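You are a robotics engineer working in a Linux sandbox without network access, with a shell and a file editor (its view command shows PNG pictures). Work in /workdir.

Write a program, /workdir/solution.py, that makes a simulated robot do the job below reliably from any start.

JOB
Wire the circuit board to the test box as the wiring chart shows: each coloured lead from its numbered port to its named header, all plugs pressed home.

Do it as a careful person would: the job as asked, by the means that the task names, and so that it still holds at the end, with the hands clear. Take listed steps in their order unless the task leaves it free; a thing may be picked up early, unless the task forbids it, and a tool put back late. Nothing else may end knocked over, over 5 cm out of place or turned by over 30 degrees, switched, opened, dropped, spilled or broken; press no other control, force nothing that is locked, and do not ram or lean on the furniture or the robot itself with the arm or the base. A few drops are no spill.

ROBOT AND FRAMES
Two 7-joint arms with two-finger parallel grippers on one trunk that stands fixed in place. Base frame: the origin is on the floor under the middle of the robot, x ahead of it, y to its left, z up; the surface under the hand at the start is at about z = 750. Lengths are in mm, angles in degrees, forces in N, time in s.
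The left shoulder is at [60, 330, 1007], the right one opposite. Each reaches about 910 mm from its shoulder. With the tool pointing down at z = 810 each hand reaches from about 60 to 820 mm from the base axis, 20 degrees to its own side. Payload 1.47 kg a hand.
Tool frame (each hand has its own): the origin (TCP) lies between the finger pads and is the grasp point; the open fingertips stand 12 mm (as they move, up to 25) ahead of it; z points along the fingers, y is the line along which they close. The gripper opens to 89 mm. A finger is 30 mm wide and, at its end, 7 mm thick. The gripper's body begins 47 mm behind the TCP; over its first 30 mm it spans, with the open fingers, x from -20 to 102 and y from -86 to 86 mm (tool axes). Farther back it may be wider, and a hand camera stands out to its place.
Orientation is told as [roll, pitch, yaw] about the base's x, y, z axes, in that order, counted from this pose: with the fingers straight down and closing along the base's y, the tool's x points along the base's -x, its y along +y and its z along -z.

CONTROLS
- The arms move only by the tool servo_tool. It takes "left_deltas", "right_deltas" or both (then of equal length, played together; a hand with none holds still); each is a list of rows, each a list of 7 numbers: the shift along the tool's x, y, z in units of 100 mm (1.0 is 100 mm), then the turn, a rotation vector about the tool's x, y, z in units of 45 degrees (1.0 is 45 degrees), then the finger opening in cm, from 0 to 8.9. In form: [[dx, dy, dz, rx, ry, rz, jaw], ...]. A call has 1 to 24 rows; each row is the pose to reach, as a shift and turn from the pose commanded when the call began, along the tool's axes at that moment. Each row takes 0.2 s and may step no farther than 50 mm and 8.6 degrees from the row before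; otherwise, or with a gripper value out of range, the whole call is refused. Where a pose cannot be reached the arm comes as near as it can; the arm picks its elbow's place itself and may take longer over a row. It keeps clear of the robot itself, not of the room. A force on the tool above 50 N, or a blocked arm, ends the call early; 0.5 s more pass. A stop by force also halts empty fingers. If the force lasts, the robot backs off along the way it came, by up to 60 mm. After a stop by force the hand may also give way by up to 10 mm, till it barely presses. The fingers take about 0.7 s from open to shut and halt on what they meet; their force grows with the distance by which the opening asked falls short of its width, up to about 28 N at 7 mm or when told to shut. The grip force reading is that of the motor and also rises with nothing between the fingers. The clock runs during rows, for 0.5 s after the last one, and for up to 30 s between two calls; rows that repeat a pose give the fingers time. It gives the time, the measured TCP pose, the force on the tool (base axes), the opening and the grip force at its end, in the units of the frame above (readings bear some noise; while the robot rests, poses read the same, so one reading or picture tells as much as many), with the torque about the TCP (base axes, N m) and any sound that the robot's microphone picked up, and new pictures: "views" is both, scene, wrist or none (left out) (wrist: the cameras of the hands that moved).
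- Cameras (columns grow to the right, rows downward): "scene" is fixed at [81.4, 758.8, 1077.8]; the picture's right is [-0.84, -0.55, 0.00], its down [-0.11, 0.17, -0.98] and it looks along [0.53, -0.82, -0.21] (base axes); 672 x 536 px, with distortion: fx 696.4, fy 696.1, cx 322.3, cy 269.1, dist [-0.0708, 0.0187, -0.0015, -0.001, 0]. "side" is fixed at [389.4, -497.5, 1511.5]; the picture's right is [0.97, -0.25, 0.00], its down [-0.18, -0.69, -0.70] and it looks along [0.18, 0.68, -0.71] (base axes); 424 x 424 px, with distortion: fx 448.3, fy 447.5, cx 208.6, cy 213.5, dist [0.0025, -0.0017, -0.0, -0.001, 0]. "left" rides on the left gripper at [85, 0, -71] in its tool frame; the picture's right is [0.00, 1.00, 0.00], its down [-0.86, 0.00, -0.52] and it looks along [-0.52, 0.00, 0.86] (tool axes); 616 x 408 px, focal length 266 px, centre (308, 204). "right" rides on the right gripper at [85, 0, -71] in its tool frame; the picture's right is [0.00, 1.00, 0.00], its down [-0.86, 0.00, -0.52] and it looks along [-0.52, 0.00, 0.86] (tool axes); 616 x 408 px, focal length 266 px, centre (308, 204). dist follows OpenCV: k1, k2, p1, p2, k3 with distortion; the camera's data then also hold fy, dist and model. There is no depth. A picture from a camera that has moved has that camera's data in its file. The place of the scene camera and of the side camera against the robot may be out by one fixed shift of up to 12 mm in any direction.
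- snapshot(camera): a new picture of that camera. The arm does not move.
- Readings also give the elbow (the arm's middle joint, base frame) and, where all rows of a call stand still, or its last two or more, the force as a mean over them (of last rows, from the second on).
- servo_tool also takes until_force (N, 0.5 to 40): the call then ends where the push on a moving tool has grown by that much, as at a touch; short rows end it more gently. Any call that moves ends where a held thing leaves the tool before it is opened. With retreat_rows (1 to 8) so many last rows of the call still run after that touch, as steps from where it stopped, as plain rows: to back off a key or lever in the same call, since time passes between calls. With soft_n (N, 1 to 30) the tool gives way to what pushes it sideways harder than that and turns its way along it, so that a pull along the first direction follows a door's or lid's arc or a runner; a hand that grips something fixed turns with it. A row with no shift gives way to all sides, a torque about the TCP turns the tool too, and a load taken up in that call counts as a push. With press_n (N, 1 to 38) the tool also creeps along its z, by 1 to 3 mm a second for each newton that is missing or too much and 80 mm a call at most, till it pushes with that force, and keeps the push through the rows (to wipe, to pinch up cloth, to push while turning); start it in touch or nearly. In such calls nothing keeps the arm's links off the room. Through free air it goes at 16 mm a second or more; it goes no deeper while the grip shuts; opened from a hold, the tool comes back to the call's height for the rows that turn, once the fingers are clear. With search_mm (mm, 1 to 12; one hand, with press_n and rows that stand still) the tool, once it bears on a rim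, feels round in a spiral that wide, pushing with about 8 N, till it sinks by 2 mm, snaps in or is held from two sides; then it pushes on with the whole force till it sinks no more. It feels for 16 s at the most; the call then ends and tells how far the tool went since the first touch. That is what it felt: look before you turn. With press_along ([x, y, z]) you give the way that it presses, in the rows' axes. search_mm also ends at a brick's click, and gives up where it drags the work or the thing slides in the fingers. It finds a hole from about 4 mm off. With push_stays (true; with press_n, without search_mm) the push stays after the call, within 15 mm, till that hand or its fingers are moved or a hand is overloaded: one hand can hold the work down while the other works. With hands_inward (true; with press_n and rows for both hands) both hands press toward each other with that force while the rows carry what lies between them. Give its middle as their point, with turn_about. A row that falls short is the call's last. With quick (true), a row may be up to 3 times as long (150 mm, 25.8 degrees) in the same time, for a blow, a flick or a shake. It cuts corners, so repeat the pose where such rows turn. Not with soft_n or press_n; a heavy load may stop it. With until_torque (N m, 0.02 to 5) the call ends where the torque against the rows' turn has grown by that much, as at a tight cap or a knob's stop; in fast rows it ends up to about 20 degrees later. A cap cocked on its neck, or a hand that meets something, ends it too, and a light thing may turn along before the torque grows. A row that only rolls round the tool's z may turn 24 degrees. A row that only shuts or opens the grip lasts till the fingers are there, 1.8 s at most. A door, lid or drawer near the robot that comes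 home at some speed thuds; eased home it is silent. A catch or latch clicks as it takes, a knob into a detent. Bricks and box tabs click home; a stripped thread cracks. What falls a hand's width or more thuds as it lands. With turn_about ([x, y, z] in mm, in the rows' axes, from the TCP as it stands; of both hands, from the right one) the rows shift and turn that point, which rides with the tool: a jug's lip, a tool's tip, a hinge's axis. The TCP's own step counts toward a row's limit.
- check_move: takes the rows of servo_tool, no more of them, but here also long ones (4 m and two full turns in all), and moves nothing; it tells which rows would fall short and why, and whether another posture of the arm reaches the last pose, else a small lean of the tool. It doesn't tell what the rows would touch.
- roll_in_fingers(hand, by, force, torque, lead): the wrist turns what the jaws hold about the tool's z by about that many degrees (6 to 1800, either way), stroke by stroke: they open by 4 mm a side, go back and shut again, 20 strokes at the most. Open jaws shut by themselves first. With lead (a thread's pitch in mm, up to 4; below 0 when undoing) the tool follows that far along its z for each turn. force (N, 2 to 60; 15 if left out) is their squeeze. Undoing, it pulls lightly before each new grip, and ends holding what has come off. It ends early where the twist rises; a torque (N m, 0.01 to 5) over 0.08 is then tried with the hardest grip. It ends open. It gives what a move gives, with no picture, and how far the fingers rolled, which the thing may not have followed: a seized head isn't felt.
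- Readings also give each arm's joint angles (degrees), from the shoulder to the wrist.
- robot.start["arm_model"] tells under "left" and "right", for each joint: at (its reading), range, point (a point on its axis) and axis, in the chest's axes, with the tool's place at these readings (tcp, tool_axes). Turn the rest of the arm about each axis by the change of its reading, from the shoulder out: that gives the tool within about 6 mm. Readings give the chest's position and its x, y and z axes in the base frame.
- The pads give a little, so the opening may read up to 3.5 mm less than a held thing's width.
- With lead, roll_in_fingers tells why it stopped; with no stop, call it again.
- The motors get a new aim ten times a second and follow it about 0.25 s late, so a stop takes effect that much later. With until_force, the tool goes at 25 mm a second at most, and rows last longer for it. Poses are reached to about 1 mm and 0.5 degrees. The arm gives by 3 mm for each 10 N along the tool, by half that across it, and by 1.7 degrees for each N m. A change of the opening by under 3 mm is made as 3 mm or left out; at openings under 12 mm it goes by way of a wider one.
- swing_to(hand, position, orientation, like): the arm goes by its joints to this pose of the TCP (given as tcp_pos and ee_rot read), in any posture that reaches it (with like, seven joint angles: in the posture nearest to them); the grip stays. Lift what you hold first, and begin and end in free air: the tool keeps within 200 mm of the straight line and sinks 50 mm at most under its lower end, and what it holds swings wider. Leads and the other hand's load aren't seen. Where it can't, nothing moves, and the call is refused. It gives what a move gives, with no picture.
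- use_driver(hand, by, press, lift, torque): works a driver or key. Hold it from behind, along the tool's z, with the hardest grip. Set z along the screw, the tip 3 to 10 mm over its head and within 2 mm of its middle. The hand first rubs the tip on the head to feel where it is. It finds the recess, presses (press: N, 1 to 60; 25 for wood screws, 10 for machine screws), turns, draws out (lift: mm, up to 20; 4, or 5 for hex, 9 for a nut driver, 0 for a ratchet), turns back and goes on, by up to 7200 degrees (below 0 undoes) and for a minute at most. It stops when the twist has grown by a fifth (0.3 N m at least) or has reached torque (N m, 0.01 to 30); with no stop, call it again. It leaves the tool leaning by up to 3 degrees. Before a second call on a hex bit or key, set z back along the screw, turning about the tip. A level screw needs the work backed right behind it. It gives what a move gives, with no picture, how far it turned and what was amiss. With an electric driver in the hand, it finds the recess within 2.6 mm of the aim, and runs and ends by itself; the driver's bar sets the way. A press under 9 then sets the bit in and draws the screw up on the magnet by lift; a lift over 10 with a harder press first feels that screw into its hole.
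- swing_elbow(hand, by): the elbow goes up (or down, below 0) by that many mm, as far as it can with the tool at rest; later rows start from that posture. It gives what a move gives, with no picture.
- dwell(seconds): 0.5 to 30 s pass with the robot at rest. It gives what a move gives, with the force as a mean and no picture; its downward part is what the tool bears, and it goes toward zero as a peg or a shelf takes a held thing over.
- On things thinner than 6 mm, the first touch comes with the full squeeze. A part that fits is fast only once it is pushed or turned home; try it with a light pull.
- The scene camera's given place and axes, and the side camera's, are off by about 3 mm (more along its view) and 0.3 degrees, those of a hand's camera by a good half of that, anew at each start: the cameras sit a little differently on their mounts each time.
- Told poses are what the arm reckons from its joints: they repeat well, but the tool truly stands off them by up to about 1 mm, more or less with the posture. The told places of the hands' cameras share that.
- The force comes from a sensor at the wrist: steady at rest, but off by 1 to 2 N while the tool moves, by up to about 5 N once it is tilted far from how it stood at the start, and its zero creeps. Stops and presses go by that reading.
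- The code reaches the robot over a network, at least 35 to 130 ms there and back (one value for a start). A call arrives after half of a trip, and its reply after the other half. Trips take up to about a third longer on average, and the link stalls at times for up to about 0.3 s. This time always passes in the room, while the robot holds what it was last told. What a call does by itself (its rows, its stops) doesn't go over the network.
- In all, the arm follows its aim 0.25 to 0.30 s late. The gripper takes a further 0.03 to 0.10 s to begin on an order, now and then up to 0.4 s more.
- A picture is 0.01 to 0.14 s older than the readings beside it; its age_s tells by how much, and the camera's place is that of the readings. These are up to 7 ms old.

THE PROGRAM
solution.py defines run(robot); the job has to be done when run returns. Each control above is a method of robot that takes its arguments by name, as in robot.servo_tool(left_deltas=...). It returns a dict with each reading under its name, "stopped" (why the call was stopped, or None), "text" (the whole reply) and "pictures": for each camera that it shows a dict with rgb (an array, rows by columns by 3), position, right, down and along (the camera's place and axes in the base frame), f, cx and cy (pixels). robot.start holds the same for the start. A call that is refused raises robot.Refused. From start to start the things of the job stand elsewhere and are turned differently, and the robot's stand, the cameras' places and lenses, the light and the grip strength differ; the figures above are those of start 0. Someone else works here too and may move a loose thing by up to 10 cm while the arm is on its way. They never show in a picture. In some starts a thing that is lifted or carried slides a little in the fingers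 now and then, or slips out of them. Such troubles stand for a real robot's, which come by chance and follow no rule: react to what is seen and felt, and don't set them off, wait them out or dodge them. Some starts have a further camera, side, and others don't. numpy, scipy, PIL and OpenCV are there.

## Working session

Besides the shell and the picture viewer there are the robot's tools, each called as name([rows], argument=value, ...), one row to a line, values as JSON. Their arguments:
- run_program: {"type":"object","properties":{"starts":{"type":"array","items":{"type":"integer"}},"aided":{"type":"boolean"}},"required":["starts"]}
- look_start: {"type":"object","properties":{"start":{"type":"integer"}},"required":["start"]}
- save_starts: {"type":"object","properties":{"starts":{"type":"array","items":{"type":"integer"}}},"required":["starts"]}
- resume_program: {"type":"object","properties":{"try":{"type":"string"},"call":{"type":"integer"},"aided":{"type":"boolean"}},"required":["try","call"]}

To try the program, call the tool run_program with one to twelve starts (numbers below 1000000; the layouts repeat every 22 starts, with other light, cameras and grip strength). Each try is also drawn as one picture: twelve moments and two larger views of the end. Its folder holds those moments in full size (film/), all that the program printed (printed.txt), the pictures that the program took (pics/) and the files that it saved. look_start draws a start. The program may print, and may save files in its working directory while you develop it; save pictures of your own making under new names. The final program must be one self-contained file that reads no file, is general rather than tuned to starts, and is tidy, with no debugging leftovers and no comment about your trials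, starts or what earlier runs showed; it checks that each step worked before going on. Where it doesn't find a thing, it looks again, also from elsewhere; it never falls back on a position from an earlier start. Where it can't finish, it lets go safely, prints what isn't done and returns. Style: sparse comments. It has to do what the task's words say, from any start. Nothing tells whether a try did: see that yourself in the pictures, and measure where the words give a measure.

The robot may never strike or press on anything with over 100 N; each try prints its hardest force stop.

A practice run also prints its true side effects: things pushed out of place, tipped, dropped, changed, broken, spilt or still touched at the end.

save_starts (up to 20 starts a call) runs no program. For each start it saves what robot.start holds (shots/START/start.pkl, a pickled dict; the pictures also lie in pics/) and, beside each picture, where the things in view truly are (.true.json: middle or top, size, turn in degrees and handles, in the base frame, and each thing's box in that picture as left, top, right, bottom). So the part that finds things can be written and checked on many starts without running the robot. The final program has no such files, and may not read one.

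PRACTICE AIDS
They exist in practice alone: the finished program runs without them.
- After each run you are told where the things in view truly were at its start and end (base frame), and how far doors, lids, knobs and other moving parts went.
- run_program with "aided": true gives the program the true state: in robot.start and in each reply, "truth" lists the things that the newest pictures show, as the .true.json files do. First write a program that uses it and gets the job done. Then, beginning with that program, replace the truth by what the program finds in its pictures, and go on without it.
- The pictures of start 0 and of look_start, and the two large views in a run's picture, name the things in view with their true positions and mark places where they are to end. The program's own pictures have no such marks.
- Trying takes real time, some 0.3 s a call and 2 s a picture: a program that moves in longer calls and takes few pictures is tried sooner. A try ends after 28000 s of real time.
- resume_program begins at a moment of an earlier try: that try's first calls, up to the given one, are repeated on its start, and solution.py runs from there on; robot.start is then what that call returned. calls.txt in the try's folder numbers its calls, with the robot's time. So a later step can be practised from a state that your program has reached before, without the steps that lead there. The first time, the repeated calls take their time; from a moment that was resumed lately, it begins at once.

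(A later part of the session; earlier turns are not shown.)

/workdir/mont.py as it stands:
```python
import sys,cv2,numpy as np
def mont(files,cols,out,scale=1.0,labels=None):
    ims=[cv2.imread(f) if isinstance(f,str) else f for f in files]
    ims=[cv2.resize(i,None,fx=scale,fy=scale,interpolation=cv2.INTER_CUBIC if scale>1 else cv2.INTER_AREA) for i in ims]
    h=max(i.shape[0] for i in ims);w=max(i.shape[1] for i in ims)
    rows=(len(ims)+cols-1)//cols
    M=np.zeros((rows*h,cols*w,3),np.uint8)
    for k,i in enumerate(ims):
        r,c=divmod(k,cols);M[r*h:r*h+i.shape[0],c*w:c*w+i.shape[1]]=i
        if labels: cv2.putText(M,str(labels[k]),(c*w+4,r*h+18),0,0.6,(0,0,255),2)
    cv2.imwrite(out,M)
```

```bash
cd /workdir; cat src/e_scene.py
```

```text
def carve(views, low, high, cell=2.0):
    """Points of this region that the views agree on, with their colours and scores."""
    xs, ys, zs = (np.arange(a, b, cell) for a, b in zip(low, high))
    codes = np.zeros(256, np.uint32)
    codes[:HIDDEN] = 16 ** np.arange(HIDDEN, dtype=np.uint32)
    layers = []
    for view in views:
        classify(view)
        labels = view.labels.copy()
        rim = grow(labels < NOTHING, 1) & ((labels == NOTHING) | (labels == UNSURE))
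        labels[rim] = UNSURE
        rise = np.clip(view.pos[2] + view.depth * pixel_rays(view)[..., 2], 0, 255)
        labels[(view.ground == GROUNDS.index('chart')) & (rise > 30) & (labels < NOTHING)] = UNSURE
        layers.append(np.dstack([labels, rise.astype(np.uint8)]))
    found = []
    for z in zs:
        tally = np.zeros((len(xs), len(ys)), np.uint32)
        for view, layer in zip(views, layers):
            if view.pos[2] < z + 30:
                continue
            K = np.array([[view.f, 0, view.centre[0]], [0, view.f, view.centre[1]], [0, 0, 1]])
            H = K @ view.axes.T @ np.stack([EY * cell, EX * cell, [xs[0], ys[0], z] - view.pos], 1)
            seen = cv2.warpPerspective(layer, H, (len(ys), len(xs)), borderValue=(HIDDEN, 0),
                                       flags=cv2.INTER_NEAREST | cv2.WARP_INVERSE_MAP)
            tally += codes[seen[..., 0]] * (seen[..., 1] <= z + 1)
        i, j = np.nonzero(tally & 0xEEEEEE)
        votes = (tally[i, j, None] >> (4 * np.arange(8, dtype=np.uint32))) & 15
        colour, yes = votes[:, :6].argmax(1), votes[:, :6].max(1).astype(float)
        rest = votes.sum(1) - yes - votes[:, NOTHING]
        score = yes - 1.6 * votes[:, NOTHING] - 0.35 * rest
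        ok = score >= np.where(colour == WHITE, 2.2, 1.6)
        cells = np.column_stack([xs[i], ys[j], np.full(len(i), z), colour, score])[ok]
        found.append(cells[z > GROUND.at(cells, 0) - 0.5])
    found = np.concatenate(found)
    points, colours, scores = found[:, :3], found[:, 3].astype(int), found[:, 4]
    foremost = np.zeros(len(points))
    for view in views:
        u, v = np.clip(view.project(points).round().astype(int), 0, np.array(view.labels.shape[::-1]) - 1).T
        own = view.labels[v, u] == colours
        best = np.zeros(view.labels.shape, np.float32)
        np.maximum.at(best, (v[own], u[own]), scores[own])
        foremost += own & (scores >= 0.66 * cv2.dilate(best, np.ones((3, 3)))[v, u])
    keep = foremost >= 2
    return points[keep], colours[keep], scores[keep]


def bench_heights():
    x, y = np.arange(-400, 500)[:, None], np.arange(-600, 600)
    height = np.where(np.abs(y) < 260, np.clip((x - CHART_FOOT) / CHART_LEAN, 0, 300), 0).astype(np.float32)
    height[x[:, 0] < TABLE_EDGE - 6] = -200
    height[:, np.abs(y) > 405] = 110
    for box in PART_BOXES:
        inside = (x >= box[0, 0]) & (x <= box[1, 0]) & (y >= box[0, 1]) & (y <= box[1, 1])
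        height[inside] = np.maximum(height[inside], box[1, 2])
    return height


class Terrain:
    """Heights of the bench and of some plugs round a place, widened by several margins."""
    BENCH, CORNER = bench_heights(), np.array([-400, -600])
    MARGINS = (0, 1, 2, 4, 8)

    def __init__(self, plugs=(), middle=(50, 0), reach=600):
        first = np.maximum(np.round(middle[:2]).astype(int) - reach - self.CORNER, 0)
        self.low = first + self.CORNER
        self.heights = [self.BENCH[first[0]:first[0] + 2 * reach, first[1]:first[1] + 2 * reach].copy()]
        for plug in plugs:
            if np.abs(plug.pos[:2] - middle[:2]).max() < reach - 25:
                points = plug.solid()
                np.maximum.at(self.heights[0], self.cells(points), points[:, 2])
        self.heights += [cv2.dilate(self.heights[0], cv2.getStructuringElement(cv2.MORPH_ELLIPSE, (2 * m + 1,) * 2))
                         for m in self.MARGINS[1:]]

    def cells(self, points):
        index = np.clip((points[..., :2] - self.low + 0.5).astype(int), 0, np.array(self.heights[0].shape) - 1)
        return index[..., 0], index[..., 1]

    def at(self, points, level):
        return self.heights[level][self.cells(points)]

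    def room(self, points, levels):
        """Per set of points (last but one axis): its least height over the terrain, for some of the margins."""
        cells = self.cells(points)
        return np.stack([(points[..., 2] - self.heights[level][cells]).min(-1) for level in levels], -1)


GROUND = Terrain()


def lattice(box, pitch):
    spans = [np.linspace(a, b, max(2, math.ceil((b - a) / pitch) + 1)) for a, b in zip(*box)]
    return np.stack(np.meshgrid(*spans, indexing='ij'), -1).reshape(-1, 3)


def body_half(colour):
    return np.array([THICK / 2, WIDTH[colour] / 2, BODY])


def plug_boxes(colour):
    half = body_half(colour)
    nose = [[-3, 3 - half[1], BODY], [3, half[1] - 3, BODY + NOSE]]
    return np.array([[-half, half], nose, [[-2.5, -2.5, -BODY - RELIEF], [2.5, 2.5, -BODY]]])


def skin(box, pitch):
    points = lattice(box, pitch)
    return points[box_distance(points, box[None])[:, 0] > -1e-6]


@functools.cache
def plug_skin(colour):
    return np.concatenate([skin(box, 0.7) for box in plug_boxes(colour)])


@dataclass(eq=False)
class Plug:
    colour: int
    pos: np.ndarray
    axes: np.ndarray
    fit: float = 0.0
    gain: float = 0.0
    doubt: float = 0.0
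    socket: Socket = None

    @property
    def pose(self):
        return self.pos, self.axes

    def solid(self):
        return plug_skin(self.colour) @ self.axes.T + self.pos

    def distance(self, points):
        return box_distance((points - self.pos) @ self.axes, plug_boxes(self.colour)).min(-1)

    def along(self, distance):
        return self.pos + self.axes[:, 2] * distance


def box_edges(box, count):
    middle, half = box.mean(0), (box[1] - box[0]) / 2
    rows = []
    for axis, s1, s2 in itertools.product(range(3), (1, -1), (1, -1)):
        along, n1, n2 = np.roll(np.eye(3), -axis, 0) * [[1], [s1], [s2]]
        rows += [[middle + half * (along * t + n1 + n2), along, n1, n2]
                 for t in np.linspace(-1, 1, 2 * count + 1)[1::2]]
    return np.float32(rows).transpose(1, 0, 2)


def box_faces(box, count):
    """Points on a box's faces, their normals and the area that each stands for."""
    middle, half = box.mean(0), (box[1] - box[0]) / 2
    spots = np.linspace(-1, 1, 2 * count + 1)[1::2]
    points, normals, areas = [], [], []
    for axis, side, a, b in itertools.product(range(3), (1, -1), spots, spots):
        normal, e1, e2 = np.roll(np.eye(3), -axis, 0)
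        points.append(middle + half * (normal * side + e1 * a + e2 * b))
        normals.append(normal * side)
        areas.append(4 * (half @ e1) * (half @ e2) / count ** 2)
    return np.array(points), np.array(normals), np.array(areas)


def crosses(box, start, end):
    """Whether the segments from start to end pass through the box."""
    slabs = (box[0] - start) / (end - start + 1e-9), (box[1] - start) / (end - start + 1e-9)
    near, far = np.minimum(*slabs).max(-1), np.maximum(*slabs).min(-1)
    return (near < far) & (far > 0.02) & (near < 1)


def sinking(points):
    """How deep each point lies in the table or fixture, and the way out."""
    offset = points[..., None, :] - SOLIDS.mean(1)
    gap = np.abs(offset) - (SOLIDS[:, 1] - SOLIDS[:, 0]) / 2
    part = gap.max(-1).argmin(-1)[..., None, None]
    gap, offset = (np.take_along_axis(a, part, -2)[..., 0, :] for a in (gap, offset))
    return np.maximum(-gap.max(-1), 0), np.eye(3)[gap.argmax(-1)] * np.sign(offset)


class Patches:
    """What several views show round one place, resampled to one scale and stacked for batched lookups."""

    def __init__(self, views, colour, middle, scale=1.4, layers=lying_layers):
        self.size = size = int(76 * scale)
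        self.boxes = plug_boxes(colour)
        self.hull = np.concatenate([corners(self.boxes[0]), corners(self.boxes[1])[1::2]])
        regions, pictures, matrices, cameras, weights = [], [], [], [], []
        for view in views:
            depth, uv = view.depth_of(middle), view.project(middle)
            if depth < 40 or (uv < -10).any() or (uv > np.array(view.rgb.shape[1::-1]) + 10).any():
                continue
            classify(view)
            zoom = scale * depth / view.f
            M = np.diag([zoom, zoom, 1.0])
            M[:2, 2] = size / 2 - zoom * uv
            patch = np.dstack([cv2.warpAffine(layer.astype(np.float32), M[:2], (size, size))
                               for layer in layers(view, colour)])
            patch[[0, -1]] = patch[:, [0, -1]] = 0
            K = np.array([[view.f, 0, view.centre[0]], [0, view.f, view.centre[1]], [0, 0, 1]])
            regions.append(patch[..., :4])
            pictures.append(patch[..., 4:])
            matrices.append(M @ K @ view.axes.T)
            cameras.append(view.pos)
            weights.append(min(2.5, 300 / depth))
        self.count = len(cameras)
        if self.count:
            self.regions, self.pictures = np.concatenate(regions), np.concatenate(pictures)
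            self.pictures[..., :3] = np.sqrt(self.pictures[..., :3] + 10)
            self.soft = self.regions.copy()
            self.soft[..., 0] = cv2.GaussianBlur(self.regions[..., 0], (0, 0), scale * 0.9)
            self.matrices, self.cameras = np.float32(matrices), np.float32(cameras)
            self.weights = np.array(weights)[:, None, None]

    def pixels(self, points):
        """Stacked pixel and depth for points whose first axis runs over the views."""
        rays = points.reshape(len(points), -1, 3).astype(np.float32) - self.cameras[:, None]
        local = rays @ self.matrices.transpose(0, 2, 1)
        uv = np.clip(local[..., :2] / local[..., 2:], 0, self.size - 1)
        uv[..., 1] += np.arange(self.count)[:, None] * self.size
        shape = (self.count, *points.shape[1:-1])
        return uv.reshape(*shape, 2), local[..., 2].reshape(shape)

    def look(self, points, pos, axes, image):
        """Evidence, brightness, visibility and bareness at plug points, for each view and pose."""
        uv, depth = self.pixels((points @ axes.transpose(0, 2, 1) + pos[:, None])[None])
        values = sample(image, uv)
        values[..., 2] = values[..., 2] > depth - 4
        return values * values[..., 2:3]

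    def eyes(self, pos, axes):
        return np.einsum('vhi,hij->vhj', self.cameras[:, None] - pos, axes)[:, :, None].astype(np.float32)

    def edges(self, edges, eye):
        """Per edge point: on how many visible faces it lies, its outward normal across the ray, its length seen."""
        points, along, n1, n2 = edges
        faces = (((eye - points) * n1).sum(-1) > 0).astype(int) + (((eye - points) * n2).sum(-1) > 0)
        normal = np.cross(unit(eye - points), along)
        length = norm(normal)
        normal *= (np.where((normal * (n1 + n2)).sum(-1) < 0, -1, 1) / (length + 1e-6))[..., None]
        return faces, normal, length

    def shift(self, pos, axes, points, normal, weight, push, hold):
        """One least-squares step of each pose; hold(pos, axes) gives further rows, weights and pushes."""
        J = np.concatenate([normal, np.cross(points, normal) / 12], -1)
        seen = [np.moveaxis(a, 0, 1).reshape(len(pos), -1, *a.shape[3:]) for a in (J, weight * self.weights, push)]
        J, weight, push = (np.concatenate(pair, 1) for pair in zip(seen, hold(pos, axes)))
        Jt = (J * weight[..., None]).transpose(0, 2, 1)
        step = np.linalg.solve(Jt @ J + 0.4 * np.eye(6), Jt @ push[..., None])[..., 0]
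        return pos + np.einsum('hij,hj->hi', axes, step[:, :3]), axes @ spin(step[:, 3:] / 12)

    def resting(self, pos, axes):
        depth, out = sinking(self.hull @ axes.transpose(0, 2, 1) + pos[:, None])
        out = out @ axes
        return np.concatenate([out, np.cross(self.hull, out) / 12], -1), (depth > 0) * 6.0, np.minimum(depth, 3)

    def settle(self, pos, axes, strides, nosed=True, hold=None):
        """Move the bodies until their outlines lie on the colour's border."""
        edges = box_edges(self.boxes[0], 2)
        for stride in strides:
            values, eye = self.look(edges[0], pos, axes, self.soft), self.eyes(pos, axes)
            faces, normal, length = self.edges(edges, eye)
            weight = (faces == 1) * length * values[..., 2]
            if nosed:
                weight *= ~crosses(self.boxes[1] + [[-1], [1]], edges[0], eye)
            pos, axes = self.shift(pos, axes, edges[0], normal, weight, values[..., 0] * stride,
                                   hold or self.resting)
        return pos, axes

    def polish(self, pos, axes, reaches, hold=None):
        """Move the plugs onto the nearest sharp edges; also gives how strong these are."""
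        body, nose = box_edges(self.boxes[0], 3), box_edges(self.boxes[1], 2)
        nose = nose[:, nose[0, :, 2] > BODY + 0.1]
        edges = np.concatenate([body, nose], 1)
        points, is_nose = edges[0], np.arange(edges.shape[1]) >= body.shape[1]
        for reach in reaches:
            eye = self.eyes(pos, axes)
            faces, normal, length = self.edges(edges, eye)
            covered = np.where(is_nose, crosses(self.boxes[0], points, eye) | (faces == 2),
                               crosses(self.boxes[1], points, eye) | crosses(self.boxes[2], points, eye))
            steps = np.arange(-reach - 0.8, reach + 0.81, 0.4, dtype=np.float32)
            line = points[:, None] + normal[..., None, :] * steps[:, None]
            line = line.reshape(self.count, len(pos), -1, 3) @ axes.transpose(0, 2, 1) + pos[:, None]
            values = sample(self.pictures, self.pixels(line)[0]).reshape(*faces.shape, len(steps), 4)
            slope = norm(values[..., 4:, :3] - values[..., :-4, :3])
            near = slope * np.exp(-0.5 * (steps[2:-2] / reach) ** 2)
            sharp = (near / (near.max(-1, keepdims=True) + 1e-6)) ** 6 + 1e-9
            offset = (sharp * slope ** 2 * steps[2:-2]).sum(-1) / ((sharp * slope ** 2).sum(-1) + 1e-9)
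            weight = (faces > 0) * ~covered * length * (values[..., 3].min(-1) > 0.5)
            weight *= self.look(points, pos, axes, self.regions)[..., 2]
            strength = np.minimum(slope[..., slope.shape[-1] // 2] / 2.5, 1)
            trust = np.minimum(near.max(-1) / 2, 1) ** 2 / (1 + (offset / (0.6 * reach)) ** 2)
            pos, axes = self.shift(pos, axes, points, normal, weight * trust, offset * 1.3, hold or self.resting)
        return pos, axes, ((strength - 0.3) * weight * self.weights).sum((0, 2))

    def rate(self, pos, axes):
        """Per pose: the area of matching colour that it explains, and the share of its body that matches."""
        eye = self.eyes(pos, axes)
        parts = []
        for k, count in enumerate((5, 2, 2)):
            points, normals, areas = box_faces(self.boxes[k], count)
            area = np.maximum((unit(eye - points) * normals).sum(-1), 0) * areas * self.weights
            parts.append((area * ~crosses(self.boxes[0 if k else 1], points, eye),
                          self.look(points, pos, axes, self.regions)))
        (body, on_body), (nose, on_nose), (relief, on_relief) = parts
        explained = (body * on_body[..., 0]).sum((0, 2))
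        dark = np.clip((0.8 - on_nose[..., 1]) * 5, -1, 1) * on_nose[..., 3] - np.maximum(on_nose[..., 0], 0)
        gain = explained + (nose * dark).sum((0, 2)) * 0.7 + (relief * (on_relief[..., 0] + 0.3)).sum((0, 2))
        tail = -UP * (BODY + RELIEF + np.array([[1.5], [4]]))
        gain += (self.look(tail, pos, axes, self.regions)[..., 0] * self.weights).sum((0, 2)) * 6
        sunk = sinking(self.hull @ axes.transpose(0, 2, 1) + pos[:, None])[0].max(1)
        gain -= np.maximum(sunk - 1, 0) * 12 * self.weights.sum()
        return gain, explained / ((body * np.abs(on_body[..., 0])).sum((0, 2)) + 150)


SOLIDS = np.concatenate([[[[TABLE_EDGE, -500, -50], [500, 500, 0]]],
                         [[[*box[0, :2], -50], box[1]] for box in PART_BOXES[:4]]])
FLIPS = spin(np.array([[0, 0, 0], [np.pi, 0, 0], [np.pi / 2, 0, 0], [-np.pi / 2, 0, 0]]))
STARTS = np.array([turn(UP, yaw) @ turn(EY, tilt) @ turn(UP, roll)
                   for tilt, yaws, rolls in ((90, range(0, 180, 30), (0, 90)), (50, range(0, 360, 60), (0, 90)),
                                             (0, range(0, 180, 45), (0,)))
                   for yaw in yaws for roll in rolls])


def unlike(axes, other, degrees):
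    return ((between(axes[:, :, 2], other[:, 2]) > degrees)
            | (np.abs(axes[:, :, 1] @ other[:, 1]) < math.cos(math.radians(degrees))))


def best_few(pos, axes, gain, count):
    chosen, gain = [], gain.copy()
    while len(chosen) < count and gain.max() > -np.inf:
        k = gain.argmax()
        chosen.append(k)
        gain[~unlike(axes, axes[k], 12) & (norm(pos - pos[k]) < 3)] = -np.inf
    return pos[chosen], axes[chosen]


def fit_plug(views, colour, seed, known=None):
    """The plug pose near seed that explains the views best; doubt tells how near an unlike pose comes."""
    patches = Patches(views, colour, seed)
    if patches.count < 2:
        return None
    pos, axes = patches.settle(np.tile(seed, (len(STARTS), 1)), STARTS, (4, 4, 4, 3, 3), nosed=False)
    pos, axes = np.repeat(pos, 2, 0), (axes[:, None] @ FLIPS[:2]).reshape(-1, 3, 3)
    pos, axes = best_few(pos, axes, patches.rate(pos, axes)[0], 6)
    variants = np.concatenate([FLIPS, FLIPS[:2] @ turn(UP, 90)])
    pos, axes = np.repeat(pos, len(variants), 0), (axes[:, None] @ variants).reshape(-1, 3, 3)
    pos, axes = patches.settle(pos, axes, (3, 3, 3, 2, 2, 2, 1.5))
    pos, axes = best_few(pos, axes, patches.rate(pos, axes)[0], 7)
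    if known:
        pos, axes = np.concatenate([pos, [known.pos]]), np.concatenate([axes, [known.axes]])
    pos, axes, sharpness = patches.polish(pos, axes, (2.4, 2, 1.6, 1.2, 1.2, 0.8))
    gain, fit = patches.rate(pos, axes)
    gain += 5 * sharpness
    k = gain.argmax()
    rival = max(gain[unlike(axes, axes[k], 30)], default=0)
    return Plug(colour, pos[k], axes[k], fit[k], gain[k] / patches.weights.sum(), rival / max(gain[k], 1))


def fit_held(views, colour, expected, tool, snug):
    """The pose of a plug in the fingers, near the expected one; snug tells that it lies flat between the pads."""
    patches = Patches(views, colour, expected[0], 2.0, functools.partial(held_layers, views[0].hand))
    if not patches.count:
        return Plug(colour, *expected)
    closing = tool[1][:, 1]
    normal = np.round(closing @ expected[1] * 0.71)
    firm = 12.0 if snug else 0.3

    def hold(pos, axes):
        y, none = closing @ axes, np.zeros((len(pos), 3))
        J = np.concatenate([np.c_[y, none][:, None], np.tile(np.eye(6)[[3, 4, 5, 0, 1, 2, 3, 4, 5]], (len(pos), 1, 1))], 1)
        push = np.c_[(tool[0] - pos) @ closing, np.cross(normal, y) * 12, np.einsum('hi,hij->hj', expected[0] - pos, axes),
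                     rotvec(axes.transpose(0, 2, 1) @ expected[1]) * 12]
        return J, np.tile(np.r_[firm / 3, firm * (1 - np.abs(normal)), [0.12] * 6], (len(pos), 1)), push

    tries = np.array(list(itertools.product((0, -7, 7), (0, -7, 7), (0, -0.5, 0.5))))
    pos, axes = expected[0] + tries[:, :2] @ tool[1][:, ::2].T, spin(closing * tries[:, 2:]) @ expected[1]
    pos, axes = patches.settle(pos, axes, (3, 3, 3, 2, 2, 1.5), hold=hold)
    pos, axes = best_few(pos, axes, patches.rate(pos, axes)[0], 5)
    pos, axes = np.concatenate([pos, [expected[0]]]), np.concatenate([axes, [expected[1]]])
    pos, axes, sharpness = patches.polish(pos, axes, (2.4, 2, 1.6, 1.2, 1.2, 0.8), hold)
    gain, fit = patches.rate(pos, axes)
    gain = (gain + 8 * sharpness) / patches.weights.sum()
    k = (gain - 3 * norm(pos - expected[0]) - 0.6 * between(axes[:, :, 2], expected[1][:, 2])).argmax()
    return Plug(colour, pos[k], axes[k], fit[k], gain[k])


def lumps(points, count):
    """Middles of the thickest spots in a cloud of 2 mm cells."""
    if len(points) < 60:
        return []
    tree = cKDTree(points)
    probes = points[::max(1, len(points) // 2500)]
    bulk = tree.query_ball_point(probes, 7.5, return_length=True).astype(float)
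    seeds = []
    while len(seeds) < count and bulk.max() > 75:
        seed = probes[bulk.argmax()]
        for _ in range(2):
            seed = points[tree.query_ball_point(seed, 11)].mean(0)
        seeds.append(seed)
        bulk[(norm(probes - seed) < 16) | (np.arange(len(bulk)) == bulk.argmax())] = 0
    return seeds


def seated_plug(socket, side=1):
    return Plug(socket.colour, socket.mouth + UP * BODY, frame(socket.wide * side, -UP), socket=socket)


def is_seated(plug, socket):
    offset = plug.pos - seated_plug(socket).pos
    return (norm(offset[:2]) < 3.2 and -3 < offset[2] < 2.1 and between(plug.axes[:, 2], -UP) < 13
            and abs(plug.axes[:, 1] @ socket.wide) > 0.96)


def find_plugs(views, colour, points, seated, pressed):
    """Both plugs of a lead, as far as they show; seated lists the sockets that should hold one, pressed those that did."""
    plugs = []
    for socket in seated:
        plug = seated_plug(socket)
        patches = Patches(views, colour, plug.pos)
        if patches.count < 2:
            plugs.append(plug)
            continue
        pos, axes, _ = patches.polish(plug.pos[None], plug.axes[None], (2, 1.6, 1.2, 1.2))
        gain, fit = patches.rate(pos, axes)
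        seen = Plug(colour, pos[0], axes[0], fit[0], gain[0] / patches.weights.sum(), socket=socket)
        log('   seated?', socket.name, seen.pos - plug.pos, between(seen.axes[:, 2], -UP), seen.fit, seen.gain)  # dev
        if seen.fit > -0.2 and (seen.fit < 0.3 or is_seated(seen, socket)):
            plugs.append(plug)
    loose = []
    for plug in plugs:
        points = points[plug.distance(points) > 4]
    for seed in lumps(points, 4 - len(plugs)) if len(plugs) < 2 else ():
        if any(plug.distance(seed) < 3 for plug in loose):
            continue
        plug = fit_plug(views, colour, seed)
        if plug and plug.fit > 0.35 and plug.gain > 90:
            loose.append(plug)
    for plug in sorted(loose, key=lambda p: -p.gain * p.fit):
        if len(plugs) < 2 and all(norm(plug.pos - other.pos) > 11 for other in plugs):
            plug.socket = next((s for s in pressed if s.colour == colour and is_seated(plug, s)), None)
            plugs.append(plug)
    return plugs


def unexplained(points, plugs, views):
    """Which points show their colour also where no plug's body lies on the line of sight."""
    keep = np.ones(len(points), bool)
    for plug in plugs:
        near = np.nonzero(norm(points - plug.pos) < 50)[0]
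        local, body = (points[near] - plug.pos) @ plug.axes, plug_boxes(plug.colour)[0] + [[-1.5], [1.5]]
        votes = np.zeros(len(near))
        for view in views:
            eye = (view.pos - plug.pos) @ plug.axes
            shows = sample((view.labels == plug.colour).astype(np.uint8), view.project(points[near]))
            votes += shows * ~crosses(body, eye, eye + (local - eye) * 2)
        keep[near] &= (votes >= 2) & (box_distance(local, body[None])[:, 0] > 1.5)
    return keep


def centre_line(points, scores):
    """A cord's cloud thinned to points some 3 mm apart on its middle, without stray bits."""
    if len(points) < 10:
        return np.zeros((0, 3))
    tree = cKDTree(points)
    line = points[np.unique(np.floor(points / 3.5), axis=0, return_index=True)[1]]
    for _ in range(2):
        distance, index = tree.query(line, min(48, len(points)))
        weight = np.exp(-0.5 * (distance / 3) ** 2) * scores[index] ** 2 + 1e-9
        line = (points[index] * weight[..., None]).sum(1) / weight.sum(1, keepdims=True)
    tree, free = cKDTree(line), np.ones(len(line), bool)
    for k in np.argsort(-weight.sum(1)):
        if free[k]:
            free[tree.query_ball_point(line[k], 2.6)] = False
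            free[k] = True
    line = line[free]
    groups = csgraph.connected_components(links(line, 9))[1]
    return line[np.bincount(groups)[groups] >= 5]


def links(points, reach):
    i, j = cKDTree(points).query_pairs(reach, output_type='ndarray').T
    return csr_matrix((norm(points[i] - points[j]) + 1e-3, (i, j)), shape=(len(points),) * 2)


class Scene:
    """The plugs and cords that a set of views shows."""

    def __init__(self, views, seated, pressed):
        self.views = views
        points, colours, scores = carve(views, (-180, -340, 1), (260, 350, 200))
        self.plugs = [plug for c in range(6) for plug in
                      find_plugs(views, c, points[colours == c], [s for s in seated if s.colour == c], pressed)]
        self.cords = []
        for c in range(6):
            keep = colours == c
            keep[keep] = unexplained(points[keep], self.lead(c), views)
            self.cords.append(centre_line(points[keep], scores[keep]))

    def lead(self, colour):
        return [plug for plug in self.plugs if plug.colour == colour]

    def cords_near(self, place, reach):
        points = np.concatenate(self.cords)
        colours = np.repeat(np.arange(6), [len(cord) for cord in self.cords])
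        near = norm(points - place) < reach
        return points[near], colours[near]

    def top(self, start, end, without=None):
        """The height of the cords along a way."""
        points = np.concatenate([[[*end[:2], 60]]] + [cord for c, cord in enumerate(self.cords) if c != without])
        near = cKDTree(np.linspace(start[:2], end[:2], 12)).query(points[:, :2])[0] < 60
        return points[near, 2].max()

    def terrain(self, place, without=None):
        return Terrain([plug for plug in self.plugs if plug is not without], place, 200)
```

```bash
cd /workdir; cat lib.py lg.py pv.py hv.py; ls runs | tail -30; df -h /workdir | tail -1
```

```text
import glob,pickle,json,os,sys,time
for _f in sorted(glob.glob('/workdir/src/*.py')): exec(compile(open(_f).read(),_f,'exec'))
from mont import mont
np.set_printoptions(precision=2,suppress=True,linewidth=200)
_idx={}
def pic_index(run):
    if run not in _idx:
        L=[]
        for f in glob.glob(f'{run}/pics/*_left.json')+glob.glob(f'{run}/pics/*_right.json'):
            L.append((int(os.path.basename(f).split('_')[0]),np.array(json.load(open(f))['position'],float),f[:-5]+'.png'))
        _idx[run]=sorted(L,key=lambda x:x[0])
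    return _idx[run]
def pic_file(run,tag,pos):
    n=int(tag.split('_')[0]);c=[x for x in pic_index(run) if norm(x[1]-pos)<0.051]
    if len(c)>1:
        same=[k for k,_,_,r in calls(run) for p in r['pictures'].values() if norm(np.array(p['position'])-pos)<0.051]
        if n in same and len(same)==len(c): return c[same.index(n)][2]
    return c[-1][2]
def stream(f):
    out=[]
    with open(f,'rb') as o:
        while True:
            try: out.append(pickle.load(o))
            except EOFError: return out
_calls={}
def calls(run):
    if run not in _calls: _calls[run]=stream(run+'/calls.pkl')
    return _calls[run]
def mkview(run,d):
    v=View.__new__(View);v.__dict__.update(d);v.labels=None;v.evidence={};v.path=pic_file(run,d['file'],d['told_pos']);v.rgb=cv2.imread(v.path)[:,:,::-1].copy();return v
def kept(run,tag=None): return [k for k in stream(run+'/keep.pkl') if tag is None or k[0]==tag]
def survey_run(i): return sorted(glob.glob(f'/workdir/runs/00[789]_start{i}'))[0]
def first_survey(i):
    run=survey_run(i);d=kept(run,'survey')[0][2];c=Calibration();c.state=d['state']
    return [mkview(run,v) for v in d['views']],c
def truth(i,c):
    T={}
    for s in (i,i+22):
      for f in glob.glob(f'/workdir/shots/{s}/pics/*.true.json'):
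        j=json.load(open(f)); j=j if isinstance(j,list) else j.get('things',j)
        for t in j:
            if 'plug' in t['name']: T[t['name'],tuple(t['centre'])]=t
    return [(COLOURS.index(t['name'].split()[0]),c.to_fixture(np.array(t['centre'],float))[0],t) for t in T.values()]
def crop(v,p,half=32,s=4,gamma=1.0):
    u=v.project(np.array(p,float));k=s*v.depth_of(np.array(p,float))/v.f;n=int(2*half*s)
    M=np.array([[k,0,n/2-k*u[0]],[0,k,n/2-k*u[1]]])
    im=cv2.warpAffine(v.rgb[...,::-1].copy(),M,(n,n),flags=cv2.INTER_CUBIC)
    if gamma!=1: im=(255*(im/255)**gamma).astype(np.uint8)
    return im,lambda X:(v.project(X)*k+M[:,2])
def draw_plug(im,f,P,col=(255,0,255),eye=None):
    for b in plug_boxes(P.colour):
        C=corners(b)@P.axes.T+P.pos;u=(f(C)*4).round().astype(int)
        for i in range(8):
            for k in(1,2,4):
                if i&k: continue
                if eye is not None:
                    e=(eye-P.pos)@P.axes;vis=[(e[a]>b[1,a]) if CORNERS[i][a] else (e[a]<b[0,a]) for a in range(3) if 4>>a!=k]
                    if not any(vis): continue
                cv2.line(im,tuple(u[i]),tuple(u[i|k]),col,1,cv2.LINE_AA,2)
    return im
def show_plug(V,P,half=26,s=3.5,n=8,ev=False,gamma=1.0):
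    out=[]
    for v in V[:n]:
        im,f=crop(v,P.pos,half,s,gamma)
        if ev:
            w=View.__new__(View);w.__dict__.update(v.__dict__);w.rgb=np.repeat((evidence(v,P.colour)*127+128).astype(np.uint8)[...,None],3,2);im=crop(w,P.pos,half,s)[0]
        out.append(draw_plug(im,f,P,eye=v.pos))
    return out+[out[0]*0]*(n-len(out))
def log(*a):
    if VERB[0]: print(*a)
def keep(*a): pass
VERB=[0]
PAL=np.array([[255,80,0],[0,0,255],[0,200,0],[255,255,255],[0,255,255],[0,140,255],[40,40,40],[130,60,130],[0,0,0]],np.uint8)
def top_map(plugs,cords,s=1.3):
    f=lambda X:np.stack([(340-X[...,1])*s,(260-X[...,0])*s],-1)
    im=np.full((int(440*s),int(680*s),3),70,np.uint8)
    for b in PART_BOXES: cv2.rectangle(im,tuple(f(b[0]).astype(int)),tuple(f(b[1]).astype(int)),(130,130,130),1)
    P=np.concatenate([np.c_[c,np.full(len(c),k)] for k,c in enumerate(cords)])
    for p in P[np.argsort(P[:,2])]: cv2.circle(im,tuple(f(p[:3]).round().astype(int)),1+int(p[2]/45),PAL[int(p[3])].tolist(),-1)
    for p in plugs: draw_plug(im,f,p,PAL[p.colour].tolist())
    return im
def scene_of(plugs,cords):
    S=Scene.__new__(Scene);S.cords=cords;S.plugs=[Plug(**p) for p in plugs]
    for p in S.plugs: p.socket=next((s for s in SOCKETS if s.name==p.socket),None)
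    return S
def first_scene(i): return scene_of(*pickle.load(open(f'/workdir/v/scene{i}.pkl','rb')))
class FakeRobot:
    def __init__(self,start): self.start=start
def fake_rig(run,state,reading=None):
    rig=Rig(FakeRobot(calls(run)[0][3]));rig.calibration.state=state.copy()
    if reading: rig.reading=reading
    return rig
def first_planner(i):
    run=survey_run(i);d=kept(run,'survey')[0][2]
    return Planner(fake_rig(run,d['state']),first_scene(i),Setbacks())
def tell(k):
    g=k.grip;return f"{k.cost:.1f} {k.hand[0]} {k.way} w{g.width[0]:.0f} o{k.opening:.0f} a{g.area[0]:.0f} r{g.rear[0]:.0f} f{g.front[0]:.0f} ang{g.angle()[0]:.0f} tilt{between(k.pose[1][:,2],-UP):.0f}"
def R_(run): return glob.glob(f'/workdir/runs/{run}')[0] if not os.path.isdir(run) else run
def rn(a):
    n,s=a.split('.');return f'/workdir/runs/{int(n):03d}_start{s}'
def item(run,tag,n): return [k[2] for k in kept(run,tag) if k[1]<=n][-1]
def true_plug(run,n,colour,near,state):
    c=Calibration();c.state=state
    T=[t for k,_,_,r in calls(run) if k==n for t in r.get('truth',[]) if t['name']==COLOURS[colour]+' plug']
    T=[(c.to_fixture(np.array(t['centre'],float))[0],t) for t in T]
    return min(T,key=lambda t:norm(t[0]-near)) if T else None

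exec(open('/workdir/spy.py').read().split('def describe')[1].split('def keep')[0].join(['def describe','']))
import sys,re,glob,os
def lines(f):
    for l in open(f+'/log.txt'):
        l=l.rstrip();m=re.match(r'\[(\d+) t=(\d+).*?\] (.*)',l,re.S)
        yield (m.group(1),re.sub(r'\s+',' ',m.group(3)).strip().replace('[ ','[').replace(' ]',']')) if m else ('',l)
def rn(a):
    if '.' not in a: return sorted(glob.glob(f'/workdir/runs/{int(a):03d}_*'),key=lambda f:int(f.split('start')[1].split('_')[0]))
    n,s=a.split('.');return glob.glob(f'/workdir/runs/{int(n):03d}_start{s}')
QUIET=('go None','seated?','carry None','down None','let go None','shares','in None')
if __name__=='__main__':
  A=[a for a in sys.argv[1:] if a[0]!='-'];O=dict((a[1:2],a[2:]) for a in sys.argv[1:] if a[0]=='-')
  lo,hi=map(int,O['r'].split(':')) if 'r' in O else (0,1e9)
  for f in [f for a in A for f in rn(a)]:
    print('==',os.path.basename(f));np_=0
    for n,b in lines(f):
        if n and not lo<=int(n)<=hi: continue
        if 'g' in O:
            if re.search(O['g'],b): print(n,b[:int(O.get('w',150))])
            continue
        if b.startswith('probe'):
            np_+=1
            if np_>int(O.get('p',2)) and 'SNAP' not in b: continue
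        else: np_=0
        if 'a' not in O and b.startswith(QUIET): continue
        print(n,b[:int(O.get('w',150))])
from lib import *
def pic(run,n,h):
    r=[x for x in calls(run) if x[0]==n][0][3];p=r['pictures'][h]
    return cv2.imread(pic_file(run,p['file'],np.array(p['position'])))
if __name__=='__main__':
  out=[];lab=[];sc=1
  for a in sys.argv[1:]:
    if a[0]=='-': sc=float(a[1:]);continue
    r,ns=a.split(':');run=rn(r)
    for n in ns.split(','):
        hs=[h for h in HANDS if n[-1]==h[0]] or HANDS;n=int(n.rstrip('lr'))
        P=[x for x in calls(run) if x[0]==n][0][3]['pictures']
        for h in hs:
            if h in P: out.append(cv2.resize((255*(pic(run,n,h)/255)**.8).astype(np.uint8),None,fx=sc,fy=sc,interpolation=cv2.INTER_AREA));lab.append(f'{r} {n}{h[0]}')
  mont(out,2 if sc>.8 else 3,'v/a.png',labels=lab)
from lib import *
def true_colour(run,n):
    c=None
    for l in open(run+'/log.txt'):
        m=l.split()
        if 'PICK' in l and int(m[0][1:])<=n: c=[k for k in range(6) if COLOURS[k] in m][0]
    return c
if __name__=='__main__':
  out=[];lab=[]
  for a in sys.argv[1:]:
    r,n=a.split(':');run=rn(r);d=item(run,'held',int(n));V=[mkview(run,v) for v in d['views']];P=Plug(**d['plug'])
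    P=fit_held(V,true_colour(run,int(n)),d['expected'],V[0].tool,d['snug'])
    print(a,COLOURS[P.colour],round(P.fit,2),round(P.gain),(P.pos-d['expected'][0])@V[0].tool[1],np.degrees(rotvec(P.axes@d['expected'][1].T))@V[0].tool[1])
    for v in V:
        classify(v);im,f=crop(v,P.pos,30,4,0.7);draw_plug(im,f,Plug(P.colour,*d['expected']),(255,255,0),eye=v.pos);out.append(draw_plug(im,f,P,eye=v.pos))
        L=held_layers(V[0].hand,v,P.colour)
        w=copy.copy(v);w.rgb=np.dstack([L[0]*127+128,L[0]*127+128,L[5]*128+(L[0]*60+60)]).astype(np.uint8);out.append(crop(w,P.pos,30,4)[0]);lab+=[a,'']
  mont(out,4,'v/a.png',labels=lab)
008_start8
008_start9
009_start11
009_start13
009_start14
009_start15
009_start16
009_start17
009_start18
009_start19
009_start20
009_start21
010_start0
010_start13
010_start18
010_start3
010_start6
010_start9
011_start23
011_start24
011_start26
011_start27
011_start29
011_start30
011_start32
011_start33
011_start34
011_start36
011_start37
011_start38
/dev/vda        252G  2.4G   79G   3% /
```

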